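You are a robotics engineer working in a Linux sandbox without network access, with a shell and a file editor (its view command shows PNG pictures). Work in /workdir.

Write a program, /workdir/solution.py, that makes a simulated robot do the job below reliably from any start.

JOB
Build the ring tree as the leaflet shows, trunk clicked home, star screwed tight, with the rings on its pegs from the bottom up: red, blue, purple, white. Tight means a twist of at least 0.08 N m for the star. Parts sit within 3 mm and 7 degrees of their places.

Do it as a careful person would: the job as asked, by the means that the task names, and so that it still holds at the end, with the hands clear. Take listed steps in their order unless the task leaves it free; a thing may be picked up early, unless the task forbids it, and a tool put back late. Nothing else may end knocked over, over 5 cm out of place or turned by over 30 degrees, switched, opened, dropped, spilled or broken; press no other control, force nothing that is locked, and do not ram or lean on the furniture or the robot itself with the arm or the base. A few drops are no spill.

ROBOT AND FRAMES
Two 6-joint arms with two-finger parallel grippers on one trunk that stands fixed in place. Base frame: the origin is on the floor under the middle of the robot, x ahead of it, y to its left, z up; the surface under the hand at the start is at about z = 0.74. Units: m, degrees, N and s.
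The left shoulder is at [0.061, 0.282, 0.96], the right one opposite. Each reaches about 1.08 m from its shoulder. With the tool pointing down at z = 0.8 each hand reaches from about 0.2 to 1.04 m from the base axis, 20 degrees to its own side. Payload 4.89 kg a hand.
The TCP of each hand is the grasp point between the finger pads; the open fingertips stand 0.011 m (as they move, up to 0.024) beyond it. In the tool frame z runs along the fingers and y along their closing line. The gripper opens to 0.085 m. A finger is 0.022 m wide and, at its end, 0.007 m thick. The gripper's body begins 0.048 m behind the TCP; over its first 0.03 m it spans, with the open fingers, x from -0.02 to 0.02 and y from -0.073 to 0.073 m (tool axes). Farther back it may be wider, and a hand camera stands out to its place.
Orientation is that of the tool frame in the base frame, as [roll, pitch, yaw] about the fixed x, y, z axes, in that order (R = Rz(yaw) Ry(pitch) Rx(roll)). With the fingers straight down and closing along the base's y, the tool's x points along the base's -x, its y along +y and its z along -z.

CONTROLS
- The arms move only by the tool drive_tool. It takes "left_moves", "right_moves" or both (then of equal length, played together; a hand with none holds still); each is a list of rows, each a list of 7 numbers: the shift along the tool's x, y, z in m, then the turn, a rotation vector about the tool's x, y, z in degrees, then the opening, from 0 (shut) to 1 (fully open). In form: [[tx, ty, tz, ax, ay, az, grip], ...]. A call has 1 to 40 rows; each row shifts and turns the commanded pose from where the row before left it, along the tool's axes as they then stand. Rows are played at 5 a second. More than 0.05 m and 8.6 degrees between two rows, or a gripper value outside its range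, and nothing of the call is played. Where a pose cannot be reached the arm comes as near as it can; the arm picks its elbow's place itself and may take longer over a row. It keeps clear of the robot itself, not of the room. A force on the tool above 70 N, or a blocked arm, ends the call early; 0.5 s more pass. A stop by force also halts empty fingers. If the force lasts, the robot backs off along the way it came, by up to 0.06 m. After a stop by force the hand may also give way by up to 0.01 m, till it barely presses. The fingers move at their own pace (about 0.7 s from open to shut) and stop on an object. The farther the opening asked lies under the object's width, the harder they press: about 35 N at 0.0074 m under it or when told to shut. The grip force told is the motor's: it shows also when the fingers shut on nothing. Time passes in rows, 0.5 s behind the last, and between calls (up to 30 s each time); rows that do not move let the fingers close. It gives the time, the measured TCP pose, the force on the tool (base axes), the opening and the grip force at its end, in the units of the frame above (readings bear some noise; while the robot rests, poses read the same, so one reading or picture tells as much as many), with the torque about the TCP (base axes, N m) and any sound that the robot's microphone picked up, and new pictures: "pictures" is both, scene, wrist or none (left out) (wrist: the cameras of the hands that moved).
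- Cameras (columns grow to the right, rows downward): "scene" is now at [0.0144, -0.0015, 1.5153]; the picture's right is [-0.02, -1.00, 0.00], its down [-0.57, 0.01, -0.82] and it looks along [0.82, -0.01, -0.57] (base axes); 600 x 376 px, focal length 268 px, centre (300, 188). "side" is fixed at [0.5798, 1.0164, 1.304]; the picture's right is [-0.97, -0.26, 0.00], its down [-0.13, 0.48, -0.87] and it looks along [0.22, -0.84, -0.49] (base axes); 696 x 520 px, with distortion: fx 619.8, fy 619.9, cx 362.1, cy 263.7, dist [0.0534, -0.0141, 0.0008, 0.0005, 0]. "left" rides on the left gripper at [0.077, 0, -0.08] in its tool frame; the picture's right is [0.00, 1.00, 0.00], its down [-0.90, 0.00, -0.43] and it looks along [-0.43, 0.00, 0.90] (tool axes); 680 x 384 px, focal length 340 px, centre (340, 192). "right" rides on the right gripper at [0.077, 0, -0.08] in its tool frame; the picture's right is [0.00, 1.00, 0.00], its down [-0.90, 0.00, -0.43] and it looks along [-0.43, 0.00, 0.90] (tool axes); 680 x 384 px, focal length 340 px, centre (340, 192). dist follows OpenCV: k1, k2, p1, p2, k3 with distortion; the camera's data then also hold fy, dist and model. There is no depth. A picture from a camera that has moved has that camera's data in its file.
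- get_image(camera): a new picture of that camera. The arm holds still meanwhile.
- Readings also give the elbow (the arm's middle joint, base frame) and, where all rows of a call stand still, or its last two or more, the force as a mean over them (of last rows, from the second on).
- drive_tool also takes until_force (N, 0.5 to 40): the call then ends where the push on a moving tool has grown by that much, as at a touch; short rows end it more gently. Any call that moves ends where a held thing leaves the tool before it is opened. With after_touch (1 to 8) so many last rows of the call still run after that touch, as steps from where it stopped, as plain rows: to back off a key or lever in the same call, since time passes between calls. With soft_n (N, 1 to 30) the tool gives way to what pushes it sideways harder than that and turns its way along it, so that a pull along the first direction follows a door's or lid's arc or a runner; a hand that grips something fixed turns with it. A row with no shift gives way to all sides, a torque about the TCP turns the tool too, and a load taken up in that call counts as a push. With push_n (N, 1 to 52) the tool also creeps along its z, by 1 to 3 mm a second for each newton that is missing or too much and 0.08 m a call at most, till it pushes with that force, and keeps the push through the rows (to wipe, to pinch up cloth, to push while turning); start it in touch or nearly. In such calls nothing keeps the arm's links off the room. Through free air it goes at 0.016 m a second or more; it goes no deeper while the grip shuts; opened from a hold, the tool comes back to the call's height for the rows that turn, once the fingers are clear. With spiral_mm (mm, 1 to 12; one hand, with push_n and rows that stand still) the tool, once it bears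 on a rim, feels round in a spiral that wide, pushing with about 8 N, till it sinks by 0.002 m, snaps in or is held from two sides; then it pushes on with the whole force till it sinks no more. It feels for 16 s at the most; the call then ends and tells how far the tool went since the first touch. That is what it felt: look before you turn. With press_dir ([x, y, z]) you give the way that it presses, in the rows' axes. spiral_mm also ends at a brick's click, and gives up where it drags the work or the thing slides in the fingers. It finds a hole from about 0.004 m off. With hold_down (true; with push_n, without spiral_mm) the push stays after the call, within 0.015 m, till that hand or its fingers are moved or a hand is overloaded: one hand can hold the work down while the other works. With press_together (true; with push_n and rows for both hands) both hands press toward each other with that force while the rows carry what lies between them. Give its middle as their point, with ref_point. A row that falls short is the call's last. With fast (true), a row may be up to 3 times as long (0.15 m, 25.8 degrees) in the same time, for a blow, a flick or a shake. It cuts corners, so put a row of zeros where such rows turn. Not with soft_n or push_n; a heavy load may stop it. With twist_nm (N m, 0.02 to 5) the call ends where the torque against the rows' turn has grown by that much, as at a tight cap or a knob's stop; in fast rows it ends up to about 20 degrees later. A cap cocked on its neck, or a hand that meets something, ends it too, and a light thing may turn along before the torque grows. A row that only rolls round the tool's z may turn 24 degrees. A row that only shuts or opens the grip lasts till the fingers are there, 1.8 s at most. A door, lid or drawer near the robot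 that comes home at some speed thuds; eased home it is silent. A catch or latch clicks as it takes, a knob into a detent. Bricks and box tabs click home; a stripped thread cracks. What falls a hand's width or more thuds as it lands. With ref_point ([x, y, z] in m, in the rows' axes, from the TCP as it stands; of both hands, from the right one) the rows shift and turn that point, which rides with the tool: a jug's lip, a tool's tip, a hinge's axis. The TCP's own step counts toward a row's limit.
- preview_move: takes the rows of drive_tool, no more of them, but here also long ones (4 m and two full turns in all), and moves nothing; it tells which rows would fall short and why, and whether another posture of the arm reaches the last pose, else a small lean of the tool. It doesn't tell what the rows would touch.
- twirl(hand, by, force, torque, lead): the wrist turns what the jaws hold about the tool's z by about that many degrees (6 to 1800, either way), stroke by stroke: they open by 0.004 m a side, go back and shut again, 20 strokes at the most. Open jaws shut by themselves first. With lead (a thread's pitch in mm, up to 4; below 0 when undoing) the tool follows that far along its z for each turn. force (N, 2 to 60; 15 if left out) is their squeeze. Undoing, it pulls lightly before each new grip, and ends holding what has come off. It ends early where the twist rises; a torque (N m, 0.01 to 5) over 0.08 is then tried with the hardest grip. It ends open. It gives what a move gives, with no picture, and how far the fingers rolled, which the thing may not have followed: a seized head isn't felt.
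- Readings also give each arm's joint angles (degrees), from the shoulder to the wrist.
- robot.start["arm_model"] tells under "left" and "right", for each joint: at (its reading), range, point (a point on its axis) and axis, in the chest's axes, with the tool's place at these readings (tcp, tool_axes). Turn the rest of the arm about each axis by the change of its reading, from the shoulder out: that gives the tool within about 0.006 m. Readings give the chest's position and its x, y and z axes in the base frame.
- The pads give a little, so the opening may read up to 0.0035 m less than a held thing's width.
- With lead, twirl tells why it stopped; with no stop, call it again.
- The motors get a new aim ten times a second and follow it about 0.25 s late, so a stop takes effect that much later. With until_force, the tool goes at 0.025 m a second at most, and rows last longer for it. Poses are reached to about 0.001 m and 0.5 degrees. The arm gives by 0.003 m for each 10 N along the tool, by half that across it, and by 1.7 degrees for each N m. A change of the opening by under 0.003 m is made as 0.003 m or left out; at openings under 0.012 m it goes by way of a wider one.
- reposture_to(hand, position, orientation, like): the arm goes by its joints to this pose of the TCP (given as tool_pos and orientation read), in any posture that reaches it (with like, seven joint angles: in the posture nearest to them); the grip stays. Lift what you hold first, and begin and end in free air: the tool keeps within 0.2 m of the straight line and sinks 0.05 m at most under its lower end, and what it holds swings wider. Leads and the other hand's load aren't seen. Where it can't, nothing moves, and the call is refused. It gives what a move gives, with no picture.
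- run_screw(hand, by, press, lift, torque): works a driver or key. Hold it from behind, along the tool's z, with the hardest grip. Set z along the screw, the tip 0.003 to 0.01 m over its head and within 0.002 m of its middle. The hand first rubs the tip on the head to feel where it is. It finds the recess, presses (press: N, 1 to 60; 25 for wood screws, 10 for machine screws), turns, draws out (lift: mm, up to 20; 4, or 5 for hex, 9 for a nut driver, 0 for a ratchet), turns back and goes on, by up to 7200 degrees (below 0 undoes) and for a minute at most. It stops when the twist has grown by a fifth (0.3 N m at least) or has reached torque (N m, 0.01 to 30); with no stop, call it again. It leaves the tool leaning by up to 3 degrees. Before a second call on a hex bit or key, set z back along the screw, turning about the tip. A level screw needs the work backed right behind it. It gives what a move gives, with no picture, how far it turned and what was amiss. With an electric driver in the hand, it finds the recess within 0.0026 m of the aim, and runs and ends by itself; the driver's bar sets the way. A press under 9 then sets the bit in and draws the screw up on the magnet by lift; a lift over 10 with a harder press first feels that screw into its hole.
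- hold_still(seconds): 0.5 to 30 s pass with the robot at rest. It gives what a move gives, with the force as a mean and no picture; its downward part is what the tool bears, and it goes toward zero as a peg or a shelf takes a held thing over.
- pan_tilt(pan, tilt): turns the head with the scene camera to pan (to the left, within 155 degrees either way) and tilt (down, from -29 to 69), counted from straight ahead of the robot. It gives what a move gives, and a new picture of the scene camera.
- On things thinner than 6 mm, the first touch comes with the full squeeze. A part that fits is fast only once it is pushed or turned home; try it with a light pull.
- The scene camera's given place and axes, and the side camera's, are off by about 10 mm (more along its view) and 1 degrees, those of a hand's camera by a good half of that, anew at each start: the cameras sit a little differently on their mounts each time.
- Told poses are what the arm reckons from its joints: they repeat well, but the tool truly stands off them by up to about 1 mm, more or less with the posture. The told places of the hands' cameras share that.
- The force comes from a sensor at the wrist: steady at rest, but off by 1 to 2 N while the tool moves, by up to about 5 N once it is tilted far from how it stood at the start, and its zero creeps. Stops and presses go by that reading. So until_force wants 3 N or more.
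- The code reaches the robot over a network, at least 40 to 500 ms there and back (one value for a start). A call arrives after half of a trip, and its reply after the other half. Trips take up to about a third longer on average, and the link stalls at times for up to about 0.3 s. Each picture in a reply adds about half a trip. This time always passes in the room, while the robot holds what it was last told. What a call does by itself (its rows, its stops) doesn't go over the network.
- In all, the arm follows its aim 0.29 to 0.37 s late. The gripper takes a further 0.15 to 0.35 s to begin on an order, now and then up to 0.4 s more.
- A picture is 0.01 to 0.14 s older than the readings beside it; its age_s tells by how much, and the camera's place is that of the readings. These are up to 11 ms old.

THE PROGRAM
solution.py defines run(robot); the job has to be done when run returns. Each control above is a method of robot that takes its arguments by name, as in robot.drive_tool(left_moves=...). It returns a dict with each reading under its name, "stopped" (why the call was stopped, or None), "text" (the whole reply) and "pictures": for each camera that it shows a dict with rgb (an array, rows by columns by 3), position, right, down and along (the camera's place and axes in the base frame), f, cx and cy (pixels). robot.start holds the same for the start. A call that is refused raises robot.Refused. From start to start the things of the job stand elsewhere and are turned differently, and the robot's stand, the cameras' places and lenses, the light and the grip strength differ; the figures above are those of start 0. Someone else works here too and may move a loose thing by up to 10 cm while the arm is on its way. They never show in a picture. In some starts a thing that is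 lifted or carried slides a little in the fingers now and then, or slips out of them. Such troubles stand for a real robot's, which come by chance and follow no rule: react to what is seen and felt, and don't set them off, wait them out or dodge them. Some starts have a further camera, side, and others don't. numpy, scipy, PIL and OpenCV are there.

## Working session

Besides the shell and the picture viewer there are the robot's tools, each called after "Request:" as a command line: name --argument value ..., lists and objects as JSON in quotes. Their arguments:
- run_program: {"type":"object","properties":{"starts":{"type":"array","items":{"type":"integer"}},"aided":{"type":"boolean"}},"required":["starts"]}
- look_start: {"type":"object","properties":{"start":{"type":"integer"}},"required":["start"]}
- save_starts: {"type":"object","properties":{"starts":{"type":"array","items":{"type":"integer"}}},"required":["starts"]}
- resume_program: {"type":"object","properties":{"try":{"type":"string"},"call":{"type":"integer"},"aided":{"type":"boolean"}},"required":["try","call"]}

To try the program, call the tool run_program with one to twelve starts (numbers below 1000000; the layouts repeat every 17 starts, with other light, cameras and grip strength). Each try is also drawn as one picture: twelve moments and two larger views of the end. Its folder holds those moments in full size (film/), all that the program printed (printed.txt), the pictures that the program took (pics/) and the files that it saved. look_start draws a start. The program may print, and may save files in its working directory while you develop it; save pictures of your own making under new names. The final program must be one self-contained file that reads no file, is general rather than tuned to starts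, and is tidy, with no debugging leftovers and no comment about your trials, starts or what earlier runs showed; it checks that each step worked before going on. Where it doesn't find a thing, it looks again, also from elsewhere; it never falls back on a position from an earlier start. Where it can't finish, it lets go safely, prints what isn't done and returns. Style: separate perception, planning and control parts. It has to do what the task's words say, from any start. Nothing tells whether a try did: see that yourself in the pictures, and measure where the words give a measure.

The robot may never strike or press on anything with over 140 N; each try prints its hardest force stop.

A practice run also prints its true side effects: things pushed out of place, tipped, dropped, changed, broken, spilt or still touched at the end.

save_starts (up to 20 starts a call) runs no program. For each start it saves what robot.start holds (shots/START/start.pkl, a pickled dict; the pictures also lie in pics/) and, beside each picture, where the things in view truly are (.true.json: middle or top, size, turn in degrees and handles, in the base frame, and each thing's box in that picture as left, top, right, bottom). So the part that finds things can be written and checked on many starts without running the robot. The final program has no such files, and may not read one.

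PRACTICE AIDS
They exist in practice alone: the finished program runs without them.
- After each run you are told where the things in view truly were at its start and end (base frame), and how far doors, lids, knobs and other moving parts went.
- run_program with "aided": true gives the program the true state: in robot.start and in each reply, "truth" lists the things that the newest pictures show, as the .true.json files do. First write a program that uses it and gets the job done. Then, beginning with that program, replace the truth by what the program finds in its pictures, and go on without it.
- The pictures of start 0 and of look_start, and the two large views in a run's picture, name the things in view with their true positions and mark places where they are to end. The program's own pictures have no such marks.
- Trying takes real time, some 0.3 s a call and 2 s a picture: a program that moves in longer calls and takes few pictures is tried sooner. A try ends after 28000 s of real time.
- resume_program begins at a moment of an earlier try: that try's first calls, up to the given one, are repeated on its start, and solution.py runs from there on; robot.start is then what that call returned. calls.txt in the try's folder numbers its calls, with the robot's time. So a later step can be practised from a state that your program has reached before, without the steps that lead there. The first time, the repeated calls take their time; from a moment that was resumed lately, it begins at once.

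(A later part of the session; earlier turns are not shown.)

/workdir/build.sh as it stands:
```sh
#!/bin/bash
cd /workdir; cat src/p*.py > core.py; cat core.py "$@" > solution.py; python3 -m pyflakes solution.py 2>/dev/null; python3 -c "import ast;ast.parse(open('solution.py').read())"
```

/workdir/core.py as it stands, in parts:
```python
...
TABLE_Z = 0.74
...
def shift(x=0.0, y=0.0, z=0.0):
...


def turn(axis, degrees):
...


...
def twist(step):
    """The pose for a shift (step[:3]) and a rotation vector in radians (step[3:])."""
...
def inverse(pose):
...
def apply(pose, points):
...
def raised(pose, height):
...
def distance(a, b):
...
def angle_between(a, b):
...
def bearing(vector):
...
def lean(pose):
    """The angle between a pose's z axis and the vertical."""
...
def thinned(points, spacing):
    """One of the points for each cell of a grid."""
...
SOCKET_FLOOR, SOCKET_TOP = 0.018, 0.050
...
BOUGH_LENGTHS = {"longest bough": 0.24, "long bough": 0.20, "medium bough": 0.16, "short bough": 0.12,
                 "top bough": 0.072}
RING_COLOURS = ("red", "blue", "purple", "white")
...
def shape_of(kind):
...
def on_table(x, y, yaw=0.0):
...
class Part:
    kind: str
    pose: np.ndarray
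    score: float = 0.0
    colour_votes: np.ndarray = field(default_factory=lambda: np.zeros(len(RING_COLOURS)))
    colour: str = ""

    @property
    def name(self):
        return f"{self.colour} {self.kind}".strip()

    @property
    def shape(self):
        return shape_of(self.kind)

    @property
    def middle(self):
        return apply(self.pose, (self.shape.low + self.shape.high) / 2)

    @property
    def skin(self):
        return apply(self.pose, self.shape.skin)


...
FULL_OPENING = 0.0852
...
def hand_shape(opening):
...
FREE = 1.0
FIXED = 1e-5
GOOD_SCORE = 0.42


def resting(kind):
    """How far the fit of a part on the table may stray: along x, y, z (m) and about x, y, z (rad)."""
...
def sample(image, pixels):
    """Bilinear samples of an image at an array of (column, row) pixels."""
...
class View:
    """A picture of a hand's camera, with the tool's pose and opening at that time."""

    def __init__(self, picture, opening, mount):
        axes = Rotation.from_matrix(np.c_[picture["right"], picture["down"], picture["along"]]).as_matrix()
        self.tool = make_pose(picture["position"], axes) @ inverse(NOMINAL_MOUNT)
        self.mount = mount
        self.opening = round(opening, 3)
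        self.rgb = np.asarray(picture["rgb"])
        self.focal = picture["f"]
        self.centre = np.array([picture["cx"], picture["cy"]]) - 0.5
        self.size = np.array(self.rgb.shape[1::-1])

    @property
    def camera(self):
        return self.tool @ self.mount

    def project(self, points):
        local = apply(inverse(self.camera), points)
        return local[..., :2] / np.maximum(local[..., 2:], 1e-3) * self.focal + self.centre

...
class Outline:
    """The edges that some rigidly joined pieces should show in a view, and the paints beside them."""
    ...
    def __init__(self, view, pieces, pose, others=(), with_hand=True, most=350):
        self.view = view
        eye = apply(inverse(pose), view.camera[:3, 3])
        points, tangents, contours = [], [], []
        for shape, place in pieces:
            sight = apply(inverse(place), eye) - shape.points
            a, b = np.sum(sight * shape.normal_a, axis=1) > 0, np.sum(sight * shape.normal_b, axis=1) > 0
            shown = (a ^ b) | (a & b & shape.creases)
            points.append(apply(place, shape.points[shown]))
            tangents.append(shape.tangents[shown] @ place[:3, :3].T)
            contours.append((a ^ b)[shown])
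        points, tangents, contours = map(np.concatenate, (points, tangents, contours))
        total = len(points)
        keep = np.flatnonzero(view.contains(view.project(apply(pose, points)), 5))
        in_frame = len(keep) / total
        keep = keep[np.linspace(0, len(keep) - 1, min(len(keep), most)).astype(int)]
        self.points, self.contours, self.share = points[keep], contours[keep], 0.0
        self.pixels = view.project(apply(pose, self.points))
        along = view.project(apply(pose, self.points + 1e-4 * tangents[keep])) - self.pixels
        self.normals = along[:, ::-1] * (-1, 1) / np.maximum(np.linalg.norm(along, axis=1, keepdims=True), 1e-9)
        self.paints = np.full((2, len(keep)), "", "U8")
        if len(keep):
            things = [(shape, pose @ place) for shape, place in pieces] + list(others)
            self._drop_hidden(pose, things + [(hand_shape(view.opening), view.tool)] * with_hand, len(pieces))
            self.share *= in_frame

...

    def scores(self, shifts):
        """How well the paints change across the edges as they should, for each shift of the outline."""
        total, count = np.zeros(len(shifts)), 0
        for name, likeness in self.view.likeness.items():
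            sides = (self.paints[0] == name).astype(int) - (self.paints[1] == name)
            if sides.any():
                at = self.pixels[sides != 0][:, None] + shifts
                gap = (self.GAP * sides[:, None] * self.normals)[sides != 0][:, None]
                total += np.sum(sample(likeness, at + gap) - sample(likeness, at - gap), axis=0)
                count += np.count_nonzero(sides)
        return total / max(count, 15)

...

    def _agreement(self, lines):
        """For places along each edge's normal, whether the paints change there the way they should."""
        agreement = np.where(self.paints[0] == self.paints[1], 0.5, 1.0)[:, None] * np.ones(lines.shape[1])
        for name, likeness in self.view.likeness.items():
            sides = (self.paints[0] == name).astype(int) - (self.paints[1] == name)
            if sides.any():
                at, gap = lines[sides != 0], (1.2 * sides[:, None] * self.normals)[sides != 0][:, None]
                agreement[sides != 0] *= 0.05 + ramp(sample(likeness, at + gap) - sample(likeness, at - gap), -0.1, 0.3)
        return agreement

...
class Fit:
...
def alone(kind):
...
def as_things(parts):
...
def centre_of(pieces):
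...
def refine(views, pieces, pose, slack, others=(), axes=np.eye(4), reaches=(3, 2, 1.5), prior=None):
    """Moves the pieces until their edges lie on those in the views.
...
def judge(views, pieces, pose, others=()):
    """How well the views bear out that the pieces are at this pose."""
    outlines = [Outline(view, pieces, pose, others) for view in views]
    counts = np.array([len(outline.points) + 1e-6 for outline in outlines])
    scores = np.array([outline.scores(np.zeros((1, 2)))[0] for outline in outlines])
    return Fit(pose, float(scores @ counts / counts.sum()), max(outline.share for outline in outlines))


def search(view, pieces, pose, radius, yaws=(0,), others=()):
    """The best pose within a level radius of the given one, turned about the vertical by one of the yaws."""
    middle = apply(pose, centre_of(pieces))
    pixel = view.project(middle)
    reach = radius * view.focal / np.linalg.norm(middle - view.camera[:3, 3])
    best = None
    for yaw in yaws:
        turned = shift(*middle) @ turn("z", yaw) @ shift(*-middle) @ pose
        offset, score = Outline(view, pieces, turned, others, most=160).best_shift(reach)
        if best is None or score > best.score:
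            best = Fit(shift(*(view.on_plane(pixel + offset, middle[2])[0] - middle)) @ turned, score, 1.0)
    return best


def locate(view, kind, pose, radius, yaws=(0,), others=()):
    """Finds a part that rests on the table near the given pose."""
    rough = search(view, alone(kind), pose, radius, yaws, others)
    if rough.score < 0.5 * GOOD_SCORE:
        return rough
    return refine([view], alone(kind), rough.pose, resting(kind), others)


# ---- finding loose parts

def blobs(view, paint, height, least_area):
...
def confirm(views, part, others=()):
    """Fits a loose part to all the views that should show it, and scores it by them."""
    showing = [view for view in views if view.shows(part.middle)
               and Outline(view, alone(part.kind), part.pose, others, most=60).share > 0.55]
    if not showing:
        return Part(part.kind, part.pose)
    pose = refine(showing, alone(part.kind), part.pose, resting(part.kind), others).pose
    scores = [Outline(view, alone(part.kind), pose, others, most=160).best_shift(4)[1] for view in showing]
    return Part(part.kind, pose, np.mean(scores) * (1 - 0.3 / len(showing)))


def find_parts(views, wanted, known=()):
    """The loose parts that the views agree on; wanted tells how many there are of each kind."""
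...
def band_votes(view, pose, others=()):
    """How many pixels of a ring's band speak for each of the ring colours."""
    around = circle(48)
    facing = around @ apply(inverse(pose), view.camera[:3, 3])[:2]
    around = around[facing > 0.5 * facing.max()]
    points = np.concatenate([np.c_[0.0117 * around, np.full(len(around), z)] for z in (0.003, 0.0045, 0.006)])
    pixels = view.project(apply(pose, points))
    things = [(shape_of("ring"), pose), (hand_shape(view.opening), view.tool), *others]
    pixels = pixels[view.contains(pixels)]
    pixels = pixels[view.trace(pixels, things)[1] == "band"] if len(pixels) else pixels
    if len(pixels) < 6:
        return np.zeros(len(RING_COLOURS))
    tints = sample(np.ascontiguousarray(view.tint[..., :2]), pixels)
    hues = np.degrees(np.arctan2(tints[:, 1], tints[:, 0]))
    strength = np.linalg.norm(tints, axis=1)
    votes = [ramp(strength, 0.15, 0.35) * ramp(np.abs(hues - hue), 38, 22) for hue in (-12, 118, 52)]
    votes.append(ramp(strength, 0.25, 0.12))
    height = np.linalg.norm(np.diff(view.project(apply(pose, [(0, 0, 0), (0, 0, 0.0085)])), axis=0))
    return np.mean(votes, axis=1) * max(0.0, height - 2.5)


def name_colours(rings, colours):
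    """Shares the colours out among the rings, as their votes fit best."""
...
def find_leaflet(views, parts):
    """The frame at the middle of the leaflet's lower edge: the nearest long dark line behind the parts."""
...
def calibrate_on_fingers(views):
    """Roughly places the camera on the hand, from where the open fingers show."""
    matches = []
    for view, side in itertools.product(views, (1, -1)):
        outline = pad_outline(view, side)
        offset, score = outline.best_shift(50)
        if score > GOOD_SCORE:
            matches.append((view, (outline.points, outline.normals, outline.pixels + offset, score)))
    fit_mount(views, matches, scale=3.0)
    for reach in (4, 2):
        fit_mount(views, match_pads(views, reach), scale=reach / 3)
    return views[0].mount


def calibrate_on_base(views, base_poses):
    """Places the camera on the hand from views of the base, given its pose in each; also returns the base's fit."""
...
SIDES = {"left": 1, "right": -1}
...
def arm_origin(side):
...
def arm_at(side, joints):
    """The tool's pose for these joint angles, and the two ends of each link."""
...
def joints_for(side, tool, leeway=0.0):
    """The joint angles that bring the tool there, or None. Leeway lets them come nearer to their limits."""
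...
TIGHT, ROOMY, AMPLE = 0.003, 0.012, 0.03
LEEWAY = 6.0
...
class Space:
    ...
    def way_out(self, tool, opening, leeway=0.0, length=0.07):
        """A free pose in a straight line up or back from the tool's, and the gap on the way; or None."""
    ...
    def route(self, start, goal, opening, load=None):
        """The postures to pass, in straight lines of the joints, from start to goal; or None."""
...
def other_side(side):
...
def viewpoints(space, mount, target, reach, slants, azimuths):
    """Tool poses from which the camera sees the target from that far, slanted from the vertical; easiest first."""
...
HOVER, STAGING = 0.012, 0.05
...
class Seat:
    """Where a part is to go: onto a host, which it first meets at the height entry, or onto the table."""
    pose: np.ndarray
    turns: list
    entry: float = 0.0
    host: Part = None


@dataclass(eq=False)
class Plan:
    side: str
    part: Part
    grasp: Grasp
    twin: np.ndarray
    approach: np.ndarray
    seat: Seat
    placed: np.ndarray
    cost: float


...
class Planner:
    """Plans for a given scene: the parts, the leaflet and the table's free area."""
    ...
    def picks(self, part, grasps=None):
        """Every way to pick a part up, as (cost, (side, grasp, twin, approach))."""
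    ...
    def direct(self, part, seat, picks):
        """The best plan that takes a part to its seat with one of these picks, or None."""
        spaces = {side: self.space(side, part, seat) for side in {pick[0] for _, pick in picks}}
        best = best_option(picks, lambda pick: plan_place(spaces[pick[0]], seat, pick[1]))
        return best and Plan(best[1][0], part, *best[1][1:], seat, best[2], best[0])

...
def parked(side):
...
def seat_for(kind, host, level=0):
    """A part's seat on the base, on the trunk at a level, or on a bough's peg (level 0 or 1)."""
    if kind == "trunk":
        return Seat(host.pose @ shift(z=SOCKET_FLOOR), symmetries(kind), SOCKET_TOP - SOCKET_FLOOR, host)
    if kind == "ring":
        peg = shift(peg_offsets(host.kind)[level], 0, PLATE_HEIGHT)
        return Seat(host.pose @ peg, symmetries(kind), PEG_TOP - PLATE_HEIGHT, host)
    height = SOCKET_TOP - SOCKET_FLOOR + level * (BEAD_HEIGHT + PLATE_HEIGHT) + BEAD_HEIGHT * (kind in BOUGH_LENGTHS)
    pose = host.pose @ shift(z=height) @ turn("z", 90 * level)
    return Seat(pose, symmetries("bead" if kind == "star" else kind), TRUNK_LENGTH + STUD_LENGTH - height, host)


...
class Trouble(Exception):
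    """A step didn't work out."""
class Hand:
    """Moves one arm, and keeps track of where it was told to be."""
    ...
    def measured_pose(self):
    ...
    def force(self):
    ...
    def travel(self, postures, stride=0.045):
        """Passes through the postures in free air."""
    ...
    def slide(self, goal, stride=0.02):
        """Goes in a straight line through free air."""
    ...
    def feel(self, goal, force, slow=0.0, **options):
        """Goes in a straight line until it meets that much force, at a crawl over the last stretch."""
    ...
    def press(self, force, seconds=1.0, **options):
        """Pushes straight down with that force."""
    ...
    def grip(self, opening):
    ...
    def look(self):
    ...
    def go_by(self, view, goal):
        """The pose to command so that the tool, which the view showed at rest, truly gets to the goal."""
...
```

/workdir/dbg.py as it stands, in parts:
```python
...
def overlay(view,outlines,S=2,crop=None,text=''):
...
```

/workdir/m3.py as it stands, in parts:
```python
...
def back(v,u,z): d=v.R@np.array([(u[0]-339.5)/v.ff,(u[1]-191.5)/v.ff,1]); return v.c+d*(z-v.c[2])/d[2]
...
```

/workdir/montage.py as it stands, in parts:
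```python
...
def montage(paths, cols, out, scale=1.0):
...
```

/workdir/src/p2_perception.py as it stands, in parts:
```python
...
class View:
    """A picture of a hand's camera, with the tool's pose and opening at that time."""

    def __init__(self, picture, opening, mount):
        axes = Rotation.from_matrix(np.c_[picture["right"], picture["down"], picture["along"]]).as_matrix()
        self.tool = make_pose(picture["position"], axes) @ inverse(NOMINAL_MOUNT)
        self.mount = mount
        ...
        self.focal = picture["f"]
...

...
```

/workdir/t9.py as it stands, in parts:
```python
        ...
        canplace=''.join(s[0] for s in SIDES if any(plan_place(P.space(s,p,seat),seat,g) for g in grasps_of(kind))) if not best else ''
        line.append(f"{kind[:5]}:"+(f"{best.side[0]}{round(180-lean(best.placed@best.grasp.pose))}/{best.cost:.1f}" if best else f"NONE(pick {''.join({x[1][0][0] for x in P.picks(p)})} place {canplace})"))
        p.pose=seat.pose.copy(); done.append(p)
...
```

```bash
cd /workdir; python3 - <<'E'
s=open('src/p2_perception.py').read()
# the view knows what the hand carries
s=s.replace('''    def __init__(self, picture, opening, mount):''','''    def __init__(self, picture, opening, mount):''')
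s=s.replace('''        self.size = np.array(self.rgb.shape[1::-1])

''','''        self.size = np.array(self.rgb.shape[1::-1])
        self.carried = []

''',1)
s=s.replace("things + [(hand_shape(view.opening), view.tool)] * with_hand, len(pieces))","things + view.riders * with_hand, len(pieces))")
s=s.replace("things = [(shape_of(\"ring\"), pose), (hand_shape(view.opening), view.tool), *others]","things = [(shape_of(\"ring\"), pose), *view.riders, *others]")
s=s.replace('''    def project(self, points):''','''    @property
    def riders(self):
        """The hand and what it carries, each as (shape, pose)."""
        return [(hand_shape(self.opening), self.tool), *self.carried]

    def project(self, points):''')
s=s.replace("        self.view = view\n        eye =","        self.view, self.pose = view, pose\n        eye =")
a=s.index('    def scores(self, shifts):'); b=s.index('    def _agreement(')
s=s[:a]+'''    def scores(self, shifts=np.zeros((1, 3))):
        """How well the paints change across the edges as they should, for each shift of the pieces."""
        total, count = np.zeros(len(shifts)), 0
        pixels = self.view.project(apply(self.pose, self.points)[:, None] + shifts)
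        for name, likeness in self.view.likeness.items():
            sides = (self.paints[0] == name).astype(int) - (self.paints[1] == name)
            if sides.any():
                at, gap = pixels[sides != 0], (self.GAP * sides[:, None] * self.normals)[sides != 0][:, None]
                total += np.sum(sample(likeness, at + gap) - sample(likeness, at - gap), axis=0)
                count += np.count_nonzero(sides)
        return total / max(count, 15)

    def best_shift(self, radius, axes=LEVEL):
        """The best shift within the radius along two axes, and its score."""
        best, step = np.zeros(3), max(0.0004, radius / 12)
        for reach, spacing in ((radius, step), (step, step / 4)):
            steps = np.arange(-round(reach / spacing), round(reach / spacing) + 1) * spacing
            shifts = best + np.stack(np.meshgrid(steps, steps), axis=-1).reshape(-1, 2) @ axes
            scores = self.scores(shifts)
            chosen = np.argmax(scores - 0.03 * np.linalg.norm(shifts, axis=1) / radius)
            best = shifts[chosen]
        return best, float(scores[chosen])

'''+s[b:]
s=s.replace("outline.scores(np.zeros((1, 2)))[0]","outline.scores()[0]")
s=s.replace("FIXED = 1e-5\n","FIXED = 1e-5\nLEVEL = np.eye(3)[:2]\n")
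a=s.index('def search('); b=s.index('def locate(')
s=s[:a]+'''def search(view, pieces, pose, radius, turns=(0,), others=(), axes=LEVEL):
    """The best pose within a radius along two axes, turned about the third by one of the turns."""
    middle, best = apply(pose, centre_of(pieces)), None
    for degrees in sorted(turns, key=abs):
        turned = twist(np.r_[middle, np.cross(*axes) * math.radians(degrees)]) @ shift(*-middle) @ pose
        outline = Outline(view, pieces, turned, others, most=200)
        offset, score = outline.best_shift(radius, axes)
        if best is None or score > best.score + 0.01:
            best = Fit(shift(*offset) @ turned, score, outline.share)
    return best


'''+s[b:]
s=s.replace("most=160).best_shift(4)[1]","most=160).best_shift(0.005)[1]")
s=s.replace('''        offset, score = outline.best_shift(50)
        if score > GOOD_SCORE:
            matches.append((view, (outline.points, outline.normals, outline.pixels + offset, score)))''','''        offset, score = outline.best_shift(0.014, view.camera[:3, :2].T)
        if score > GOOD_SCORE:
            pixels = view.project(apply(view.tool, outline.points) + offset)
            matches.append((view, (outline.points, outline.normals, pixels, score)))''')
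s=s.replace('''# ---- finding loose parts
''','''def follow_load(view, kind, pose, others=()):
    """Finds a held part near where it should be; it can slide and turn only between the pads."""
    rough = search(view, alone(kind), pose, 0.008, (0, -3, 3, -7, 7), others, view.tool[:3, [0, 2]].T)
    prior = rough.pose if distance(rough.pose, pose) > 0.0015 or angle_between(rough.pose, pose) > 1 else pose
    slack = np.array([0.0008, 0.0004, 0.0008, 0.004, 0.02, 0.004])
    return refine([view], alone(kind), rough.pose, slack, others, view.tool, prior=prior)


def follow_tree(views, tree, others=()):
    """Finds the tree near where it last stood; gives the pose of its base."""
    base = tree[0].pose
    pieces = [(part.shape, inverse(base) @ part.pose) for part in tree]
    rough = search(views[0], pieces, base, 0.008, (0, -3, 3), others)
    slack = np.array([0.002, 0.002, 0.0005, FIXED, FIXED, 0.01])
    return refine(views, pieces, rough.pose, slack, others, prior=rough.pose if distance(rough.pose, base) > 0.003 else base)


def follow_host(views, host, others=()):
    """Fits the part of the tree that the next one goes on, within the play that it has."""
    if host.kind == "trunk":
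        slack = np.array([0.0003, 0.0003, 0.0003, 0.003, 0.003, 0.005])
    else:
        slack = np.array([0.0006, 0.0006, 0.0004, 0.002, 0.002, 0.02])
    return refine(views, alone(host.kind), host.pose, slack, others)


# ---- finding loose parts
''')
open('src/p2_perception.py','w').write(s)
s=open('src/p4_grasps.py').read()
s=s.replace('''        return best and Plan(best[1][0], part, *best[1][1:], seat, best[2], best[0])''','''        if best is None:
            return None
        cost, (side, grasp, twin, approach), placed = best
        return Plan(side, part, grasp, twin, approach, seat, inverse(seat.pose) @ placed, cost)''')
s=s.replace("    placed: np.ndarray\n","    turned: np.ndarray\n")
s=s.replace('''    """Where a part is to go: onto a host, which it first meets at the height entry, or onto the table."""
    pose: np.ndarray
    turns: list
    entry: float = 0.0
    host: Part = None
''','''    """Where a part is to go: onto a host, which it first meets at the height entry, or onto the table."""
    place: np.ndarray
    turns: list
    entry: float = 0.0
    host: Part = None

    @property
    def pose(self):
        return self.place if self.host is None else self.host.pose @ self.place
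''')
s=s.replace("Seat(host.pose @ shift(z=SOCKET_FLOOR)","Seat(shift(z=SOCKET_FLOOR)").replace("Seat(host.pose @ peg,","Seat(peg,").replace('''    pose = host.pose @ shift(z=height) @ turn("z", 90 * level)
    return Seat(pose,''','''    place = shift(z=height) @ turn("z", 90 * level)
    return Seat(place,''')
open('src/p4_grasps.py','w').write(s)
E
sed -i 's/best.placed@best.grasp.pose/best.grasp.pose/' t9.py
cat > src/p6_job.py <<'E'


# ======================================================================================
# 5. The job
# ======================================================================================

KIT = {"base": 1, "trunk": 1, "bead": 5, "ring": 8, "star": 1, **dict.fromkeys(BOUGH_LENGTHS, 1)}
SURVEY = {"left": [(0.66, 0.5, 30), (0.89, 0.5, 42), (0.89, 0.24, 42), (0.66, 0.24, 30)],
          "right": [(0.66, 0.02, 30), (0.89, 0.02, 42), (0.89, -0.24, 42), (0.66, -0.24, 30)]}


@dataclass
class Load:
    """A part in a hand, and its pose in the tool frame."""
    hand: Hand
    part: Part
    grasp: Grasp
    pose: np.ndarray

    @property
    def points(self):
        return apply(self.pose, thinned(self.part.shape.skin, 0.006))

    @property
    def held(self):
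        return self.grasp.width - 0.005 < self.hand.width < self.grasp.width + 0.003


class Bench:
    """The two hands, what is known of the parts, and the moves that keep that knowledge fresh."""

    def __init__(self, robot):
        self.hands = {side: Hand(robot, side) for side in SIDES}
        self.loose, self.tree = [], []
        self.leaflet, self.area = on_table(0.96, 0.2), None
        self.load = None

    @property
    def planner(self):
        return Planner(self.tree + self.loose, self.leaflet, self.area)

    def things(self, without=None):
        return as_things(part for part in self.tree + self.loose if part is not without)

    def space(self, hand, seat=None):
        other = self.hands[other_side(hand.side)]
        return self.planner.space(hand.side, self.load and self.load.part, seat, other.joints)

    # ---- getting about

    def go(self, hand, goal, space=None):
        """Takes a hand through free air to a pose."""
        joints = joints_for(hand.side, goal, LEEWAY)
        points = self.load.points if self.load and self.load.hand is hand else None
        start = joints_for(hand.side, hand.pose, 3 * LEEWAY)
        path = joints is not None and (space or self.space(hand)).route(
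            hand.joints if start is None else start, joints, max(hand.opening, hand.width), points)
        if not path:
            raise Trouble(f"no free way for the {hand.side} hand")
        self.check(hand.travel(path, 0.045 if points is None else 0.035))

    @staticmethod
    def check(stopped):
        if stopped:
            raise Trouble(f"a move was stopped: {stopped}")

    def park(self, hand):
        if np.abs(hand.joints - parked(hand.side)).max() > 3:
            self.go(hand, arm_at(hand.side, parked(hand.side))[0])

    def use(self, side):
        """The hand on that side, once the other is out of its way."""
        self.park(self.hands[other_side(side)])
        return self.hands[side]

    def view_of(self, side, target, reach, slants, azimuths, headroom=0.05):
        """A picture of a place, with open fingers; None if that hand can't get one."""
        hand = self.use(side)
        space = self.space(hand)
        space.floor += headroom
        tools = viewpoints(space, hand.mount, target, reach, slants, azimuths)
        if not tools:
            return None
        if hand.opening < FULL_OPENING - 0.002 and space.gap(hand.joints, FULL_OPENING) > TIGHT:
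            hand.opening = FULL_OPENING
        self.go(hand, tools[0], space)
        return hand.look()

    # ---- looking the table over

    def overview(self, side, swing=0):
        views = [self.view_of(side, (x, y, TABLE_Z), 0.37, [slant, slant + 10, slant - 10],
                              [swing] if not self.tree else [swing, swing - 30, swing + 30], 0.09)
                 for x, y, slant in SURVEY[side]]
        return [view for view in views if view]

    def calibrate(self, side, views, base):
        """Finds the camera's place on a hand, from the views so far and from two close ones of the base."""
        hand, facing = self.hands[side], bearing(base.middle - arm_origin(side))
        for slants, swings in (([25, 35, 50, 60], (-30, -15)), ([55, 45], (30, 15))):
            view = self.view_of(side, base.middle, 0.24, slants, [facing + swing for swing in swings])
            views += [view] if view else []
        seen = [(view, found[0].pose) for view in views for found in [sightings(view, ["base"])] if found]
        if seen:
            hand.mount, _ = calibrate_on_base(*zip(*seen))
        for view in views:
            view.mount = hand.mount

    def first_survey(self):
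        views = {side: self.overview(side) for side in SIDES}
        for side in SIDES:
            self.hands[side].mount = calibrate_on_fingers(views[side])
        self.take_stock(views["left"] + views["right"])
        if not self.tree:
            raise Trouble("the base isn't in sight")
        self.leaflet = find_leaflet(views["left"] + views["right"], self.loose)
        for side in ("right", "left"):
            self.calibrate(side, views[side], self.tree[0])
        self.take_stock(views["left"] + views["right"])
        self.area = ConvexHull(np.concatenate([part.skin[:, :2] for part in self.tree + self.loose]))

    def take_stock(self, views):
        parts = find_parts(views, KIT)
        self.tree = [part for part in parts if part.kind == "base"]
        self.loose = [part for part in parts if part.kind != "base"]
        name_colours([part for part in parts if part.kind == "ring"], RING_COLOURS * 2)

    # ---- picking up

    def pick(self, plan):
        hand, part, grasp = self.use(plan.side), plan.part, plan.grasp
        hand.opening = grasp.opening
        self.go(hand, plan.approach)
        view = hand.look()
        fit = locate(view, part.kind, part.pose, 0.008, (0,), self.things(part))
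        if not fit.good:
            raise Trouble(f"the {part.name} isn't where it was")
        part.pose = fit.pose
        above = hand.pose
        self.check(hand.feel(hand.go_by(view, part.pose @ plan.twin @ grasp.pose), 6))
        hand.grip(grasp.width - 0.01)
        view = hand.look()
        fit = refine([view], alone(part.kind), part.pose, np.minimum(resting(part.kind), 0.01), self.things(part))
        self.load = Load(hand, part, grasp, inverse(view.tool) @ fit.pose @ plan.twin)
        if not self.load.held:
            raise Trouble(f"the {part.name} isn't in the hand")
        self.check(hand.slide(above))

    # ---- putting down

    def look_at_load(self):
        """Takes a picture and finds the held part in it."""
        load = self.load
        view = load.hand.look()
        if not load.held:
            raise Trouble(f"the {load.part.name} slipped out")
        fit = follow_load(view, load.part.kind, view.tool @ load.pose, self.things(load.part))
        if fit.good:
            load.pose = inverse(view.tool) @ fit.pose
        view.carried = [(load.part.shape, view.tool @ load.pose)]
        return view

    def look_at_tree(self, views, host):
        others = as_things(part for part in self.loose if not self.load or part is not self.load.part)
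        fit = follow_tree(views, self.tree, others)
        if not fit.good:
            raise Trouble("the tree isn't where it was")
        change = fit.pose @ inverse(self.tree[0].pose)
        for part in self.tree:
            part.pose = change @ part.pose
        if host is not self.tree[0]:
            host.pose = follow_host(views, host, others + as_things(part for part in self.tree if part is not host)).pose

    def line_up(self, seat, turned):
        """Brings the held part right over its seat; gives the last view."""
        load, hand = self.load, self.load.hand

        def over_seat(height):
            return seat.pose @ turned @ shift(z=0) if height is None else \
                seat.pose @ shift(z=seat.entry + height) @ turned @ inverse(load.pose)

        self.go(hand, over_seat(STAGING))
        views = []
        for _ in range(4):
            views.append(self.look_at_load())
            if seat.host:
                self.look_at_tree(views[:1] + views[1:][-1:], seat.host)
            goal = over_seat(HOVER)
            if distance(views[-1].tool @ load.pose, goal @ load.pose) < 0.0009 and angle_between(views[-1].tool, goal) < 0.8:
                break
            self.check(hand.slide(hand.go_by(views[-1], goal), 0.012))
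            if not seat.host:
                return views[-1]
        return views[-1]

    def lower(self, seat, turned, view, force=8):
        """Lowers the held part onto its seat; tells how far it stays short of it."""
        load, hand = self.load, self.load.hand
        along = seat.pose[:3, 2]
        goal = hand.go_by(view, seat.pose @ turned @ inverse(load.pose)) if seat.host else \
            shift(*(-HOVER * along)) @ hand.pose
        hand.feel(shift(*(-0.001 * along)) @ goal, force, 0.005)
        return float((hand.pose[:3, 3] - goal[:3, 3]) @ along)

    def release(self, pose):
        """Lets the held part go at that pose and draws the hand back."""
        load, hand = self.load, self.load.hand
        space = self.space(hand, Seat(pose, []))
        hand.grip(load.grasp.opening)
        load.part.pose, self.load = pose, None
        way = self.space(hand, Seat(pose, [])).way_out(hand.pose, hand.opening, LEEWAY) or \
            space.way_out(hand.pose, hand.opening, LEEWAY)
        self.check(hand.slide(way[0] if way else raised(hand.pose, 0.07)))
        return hand.look()
E
cat > dev_log.py <<'E'


# ---- development hooks
import pickle as _pk, time as _time, traceback as _tb
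_LOG = open("log.txt", "w", buffering=1)
_VIEWS, _FITS, _T = [], [], [0.0]
np.set_printoptions(precision=4, suppress=True, linewidth=200)
def say(*a): print("%6.1f" % _T[0], *a, file=_LOG)
def _delta(a, b):
    return "d(mm)=%s r=%s" % (((b[:3, 3] - a[:3, 3]) * 1000).round(1), Rotation.from_matrix(b[:3, :3] @ a[:3, :3].T).as_rotvec(degrees=True).round(1))
_look = Hand.look
def _look2(self):
    v = _look(self); v.number = len(_VIEWS)
    _VIEWS.append({k: x for k, x in v.__dict__.items() if k != "rgb"}); cv2.imwrite("v%03d.png" % v.number, v.rgb[..., ::-1])
    return v
Hand.look = _look2
_play = Hand._play
def _play2(self, poses, **o):
    goal = poses[-1]; r = _play(self, poses, **o); _T[0] = self.reply["time_s"]
    extra = {k: v for k, v in self.reply.items() if not k.startswith(("left_", "right_", "chest", "head")) and k not in ("time_s", "text", "pictures", "stopped", "truth", "taken") and v}
    if r or o or extra or len(poses) == 2:
        say("   play", self.side[0], len(poses), {k: v for k, v in o.items() if k != "press_dir"}, "stop:", r, "off", ((self.measured_pose - goal)[:3, 3] * 1000).round(1), "F", self.force.round(1), "w", self.width, extra or "")
    return r
Hand._play = _play2
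def _wrap_fit(name, pose_of, kinds_of):
    f = globals()[name]
    def g(*a, **k):
        views = a[0] if isinstance(a[0], list) else [a[0]]
        before = pose_of(a).copy(); fit = f(*a, **k)
        if name != "locate" or a[3] == 0.008 and len(a[4]) <= 5 and _T[0] > 0 and _QUIET[0] == 0:
            pieces = kinds_of(a, before)
            say("  ", name, pieces[0][0], "v", [v.number for v in views], "score %.2f share %.2f" % (fit.score, fit.share), _delta(before, fit.pose))
            _FITS.append((name, [(v.number, v.mount) for v in views], pieces, before, fit.pose, fit.score))
        return fit
    globals()[name] = g
_QUIET = [0]
_sightings = sightings
def sightings(*a, **k):
    _QUIET[0] += 1
    try: return _sightings(*a, **k)
    finally: _QUIET[0] -= 1
_wrap_fit("locate", lambda a: a[2], lambda a, b: [(a[1], np.eye(4))])
_wrap_fit("follow_load", lambda a: a[2], lambda a, b: [(a[1], np.eye(4))])
_wrap_fit("follow_tree", lambda a: a[1][0].pose, lambda a, b: [(p.kind, inverse(b) @ p.pose) for p in a[1]])
_wrap_fit("follow_host", lambda a: a[1].pose, lambda a, b: [(a[1].kind, np.eye(4))])
_pick = Bench.pick
def _pick2(self, plan):
    g = plan.grasp
    say("PICK", plan.part.name, plan.part.middle[:2].round(3), plan.side, "tilt", round(180 - lean(g.pose)), "cam", "low" if g.pose[2, 0] <= 1e-6 else "high", "at", g.pose[:3, 3].round(3), "cost %.1f" % plan.cost, "to", plan.seat.host.kind if plan.seat.host else plan.seat.pose[:2, 3].round(3))
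    return _pick(self, plan)
Bench.pick = _pick2
def _save(bench=None):
    _pk.dump((_VIEWS, _FITS), open("fits.pkl", "wb"))
def keep_state(bench, name):
    say("STATE", name)
    _pk.dump(dict(tree=[(p.kind, p.pose, p.colour, p.colour_votes) for p in bench.tree], loose=[(p.kind, p.pose, p.colour, p.colour_votes) for p in bench.loose], leaflet=bench.leaflet, area=bench.area.points, mounts={s: h.mount for s, h in bench.hands.items()}), open(name + ".pkl", "wb"))
def load_state(bench, path):
    d = _pk.load(open(path, "rb"))
    bench.tree, bench.loose = ([Part(k, p, colour=c, colour_votes=v) for k, p, c, v in d[n]] for n in ("tree", "loose"))
    bench.leaflet, bench.area = d["leaflet"], ConvexHull(d["area"])
    for s, h in bench.hands.items(): h.mount = d["mounts"][s]
E
cat > dev_e1.py <<'E'

def run(robot):
    b = Bench(robot)
    try:
        b.first_survey(); keep_state(b, "s0")
        def put(kind, seat, colour=""):
            P = b.planner
            plans = [P.direct(p, seat, list(P.picks(p))) for p in b.loose if p.kind == kind and p.colour == colour]
            plan = min((p for p in plans if p), key=lambda p: p.cost)
            b.pick(plan); view = b.line_up(seat, plan.turned)
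            short = b.lower(seat, plan.turned, view); say("short", round(short, 4))
            hand = b.load.hand
            if kind == "trunk":
                for f in (10, 20, 30, 40):
                    z = hand.measured_pose[2, 3]; hand.press(f, 1.5); say("press", f, round(hand.measured_pose[2, 3] - z, 4), hand.reply["text"][-300:].replace("\n", " | ") if f == 10 or "click" in hand.reply["text"] else "")
                    if "click" in hand.reply["text"]: break
                hand.slide(raised(hand.pose, 0.0005)); b.look_at_load()
            v = b.release(seat.pose @ plan.turned)
            b.loose.remove(plan.part); b.tree.append(plan.part)
            b.look_at_tree([v], plan.part)
            return plan.part
        trunk = put("trunk", seat_for("trunk", b.tree[0])); keep_state(b, "s1")
        put("bead", seat_for("bead", trunk, 0))
        bough = put("longest bough", seat_for("longest bough", trunk, 0))
        put("ring", seat_for("ring", bough, 0), "red")
        put("ring", seat_for("ring", bough, 1), "red"); keep_state(b, "s2")
    except Exception:
        say(_tb.format_exc())
    _save()
E
cat > show.py <<'E'
"""show.py RUN first last [scale] : overlays of the logged fits"""
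import sys,pickle
from core import *
from dbg import *; from montage import montage
def views(d):
    V,F=pickle.load(open(d+'/fits.pkl','rb'))
    def get(n,mount=None):
        v=View.__new__(View); v.__dict__.update(V[n]); v.rgb=cv2.imread(f'{d}/v{n:03d}.png')[...,::-1].copy(); v.carried=[]
        if mount is not None: v.mount=mount
        return v
    return get,F,len(V)
if __name__=='__main__':
    get,F,N=views(sys.argv[1]); ids=eval(sys.argv[2]); S=float(sys.argv[3]) if len(sys.argv)>3 else 1; out=[]
    for n in ids:
        if n>=N: continue
        last={}
        for name,vs,pieces,before,pose,score in F:
            if vs[-1][0]==n and name!='follow_host': last[name]=(vs[-1][1],pieces,pose,score)
        v=get(n); o=[]
        for name,(m,pieces,pose,score) in last.items():
            v.mount=m; o.append(Outline(v,[(shape_of(k),p) for k,p in pieces],pose))
        out.append(overlay(v,o,S,text=f'{n} '+' '.join(f'{k[-4:]}={x[3]:.2f}' for k,x in last.items())))
    montage(out,int(sys.argv[4]) if len(sys.argv)>4 else 3,'v/a.png')
E
./build.sh dev_log.py dev_e1.py; python3 t5.py runs/005_start5 runs/006_start14
```

```text
Traceback (most recent call last):
  File "/workdir/t5.py", line 23, in <module>
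    calibrate_on_fingers(vs)
    ~~~~~~~~~~~~~~~~~~~~^^^^
  File "/workdir/core.py", line 839, in calibrate_on_fingers
    outline = pad_outline(view, side)
  File "/workdir/core.py", line 805, in pad_outline
    outline = Outline(view, [(pad_shape(side), np.eye(4))], view.tool, with_hand=False)
  File "/workdir/core.py", line 450, in __init__
    self._drop_hidden(pose, things + view.riders * with_hand, len(pieces))
                                     ^^^^^^^^^^^
  File "/workdir/core.py", line 348, in riders
    return [(hand_shape(self.opening), self.tool), *self.carried]
                                                    ^^^^^^^^^^^^
AttributeError: 'View' object has no attribute 'carried'
```

```bash
cd /workdir; python3 - <<'E'
s=open('src/p2_perception.py').read()
s=s.replace("        self.carried = []\n","")
s=s.replace('''with the tool's pose and opening at that time."""
''','''with the tool's pose and opening at that time."""

    carried = ()
''')
open('src/p2_perception.py','w').write(s)
E
./build.sh dev_log.py dev_e1.py; python3 t5.py runs/005_start5 runs/006_start14
```

```text
runs/005_start5  left:4 right:1 t 3.5 15.3 missing {} maxerr 0.0033 low [('ring', 0.54), ('ring', 0.61), ('ring', 0.62)] margin [0.55, 0.61, 0.67]
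runs/006_start14  left:2 right:3 t 4.7 15.2 missing {} maxerr 0.0023 low [('ring', 0.49), ('ring', 0.54), ('bead', 0.6)] margin [0.8, 0.83, 0.84]
```

Request:
run_program --starts '[1]'

```text
start 1: the program ran to its end; ended at 0 s after 0 calls; force stops 0; side effects: none; picture: runs/007_start1/film.png
truly, at the start (base frame, m): tree base middle [0.764, 0.247, 0.765], turned 28.0 degrees; wooden bead middle [0.631, -0.054, 0.753], turned 154.0 degrees; longest bough middle [0.919, 0.395, 0.757], turned 77.0 degrees; red ring middle [0.881, 0.032, 0.745], turned -42.0 degrees; red ring middle [0.737, -0.129, 0.745], turned 146.0 degrees; wooden bead middle [0.905, 0.23, 0.753], turned -74.0 degrees; long bough middle [0.719, 0.548, 0.757], turned -9.0 degrees; blue ring middle [0.63, -0.171, 0.745], turned 123.0 degrees; blue ring middle [0.716, 0.044, 0.745], turned 167.0 degrees; wooden bead middle [0.942, 0.004, 0.753], turned 174.0 degrees; medium bough middle [0.553, 0.351, 0.757], turned -101.0 degrees; purple ring middle [0.747, -0.005, 0.745], turned 109.0 degrees; purple ring middle [0.749, -0.061, 0.745], turned -1.0 degrees; wooden bead middle [0.632, 0.106, 0.753], turned 52.0 degrees; short bough middle [0.726, 0.433, 0.757], turned 64.0 degrees; white ring middle [0.563, 0.228, 0.745], turned -35.0 degrees
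truly, at the end (base frame, m): tree base middle [0.764, 0.247, 0.765], turned 28.0 degrees; wooden bead middle [0.631, -0.054, 0.753], turned 154.0 degrees; longest bough middle [0.919, 0.395, 0.757], turned 77.0 degrees; red ring middle [0.881, 0.032, 0.745], turned -42.0 degrees; red ring middle [0.737, -0.129, 0.745], turned 146.0 degrees; wooden bead middle [0.905, 0.23, 0.753], turned -74.0 degrees; long bough middle [0.719, 0.548, 0.757], turned -9.0 degrees; blue ring middle [0.63, -0.171, 0.745], turned 123.0 degrees; blue ring middle [0.716, 0.044, 0.745], turned 167.0 degrees; wooden bead middle [0.942, 0.004, 0.753], turned 174.0 degrees; medium bough middle [0.553, 0.351, 0.757], turned -101.0 degrees; purple ring middle [0.747, -0.005, 0.745], turned 109.0 degrees; purple ring middle [0.749, -0.061, 0.745], turned -1.0 degrees; wooden bead middle [0.632, 0.106, 0.753], turned 52.0 degrees; short bough middle [0.726, 0.433, 0.757], turned 64.0 degrees; white ring middle [0.563, 0.228, 0.745], turned -35.0 degrees
```

```bash
cd /workdir; cat runs/007*/log.txt
```

```text
   0.0 Traceback (most recent call last):
  File "solution.py", line 1687, in run
    b.first_survey(); keep_state(b, "s0")
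    ~~~~~~~~~~~~~~^^
  File "solution.py", line 1517, in first_survey
    views = {side: self.overview(side) for side in SIDES}
                   ~~~~~~~~~~~~~^^^^^^
  File "solution.py", line 1499, in overview
    views = [self.view_of(side, (x, y, TABLE_Z), 0.37, [slant, slant + 10, slant - 10],
             ~~~~~~~~~~~~^^^^^^^^^^^^^^^^^^^^^^^^^^^^^^^^^^^^^^^^^^^^^^^^^^^^^^^^^^^^^^
                          [swing] if not self.tree else [swing, swing - 30, swing + 30], 0.09)
                          ^^^^^^^^^^^^^^^^^^^^^^^^^^^^^^^^^^^^^^^^^^^^^^^^^^^^^^^^^^^^^^^^^^^^
  File "solution.py", line 1485, in view_of
    hand = self.use(side)
  File "solution.py", line 1480, in use
    self.park(self.hands[other_side(side)])
    ~~~~~~~~~^^^^^^^^^^^^^^^^^^^^^^^^^^^^^^
  File "solution.py", line 1476, in park
    self.go(hand, arm_at(hand.side, parked(hand.side))[0])
    ~~~~~~~^^^^^^^^^^^^^^^^^^^^^^^^^^^^^^^^^^^^^^^^^^^^^^^
  File "solution.py", line 1463, in go
    path = joints is not None and (space or self.space(hand)).route(
                                            ~~~~~~~~~~^^^^^^
  File "solution.py", line 1454, in space
    return self.planner.space(hand.side, self.load and self.load.part, seat, other.joints)
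           ~~~~~~~~~~~~~~~~~~^^^^^^^^^^^^^^^^^^^^^^^^^^^^^^^^^^^^^^^^^^^^^^^^^^^^^^^^^^^^^
  File "solution.py", line 1249, in space
    points = np.concatenate([part.skin for part in self.parts if part is not without])
ValueError: need at least one array to concatenate
```

```bash
cd /workdir; ls; wc -l src/*.py *.py
```

```text
build.sh
cal_left.pkl
cal_left2.pkl
core.py
dbg.py
dev_e1.py
dev_log.py
dev_survey.py
geo0.pkl
lib0.py
m1.py
m2.py
m3.py
m4.py
meas.py
montage.py
mounts0.pkl
pics
runs
shots
show.py
solution.py
src
start0
t1.py
t2.py
t3.py
t4.py
t5.py
t6.py
t7.py
t8.py
t9.py
v
   298 src/p1_geometry.py
   562 src/p2_perception.py
   244 src/p3_planning.py
   197 src/p4_grasps.py
   106 src/p5_control.py
   214 src/p6_job.py
  1621 core.py
    10 dbg.py
    29 dev_e1.py
    61 dev_log.py
    19 dev_survey.py
    74 lib0.py
    17 m1.py
    34 m2.py
    56 m3.py
    13 m4.py
    74 meas.py
    12 montage.py
    23 show.py
  1711 solution.py
    20 t1.py
    16 t2.py
    31 t3.py
    16 t4.py
    38 t5.py
    16 t6.py
    17 t7.py
    22 t8.py
    30 t9.py
  5581 total
```

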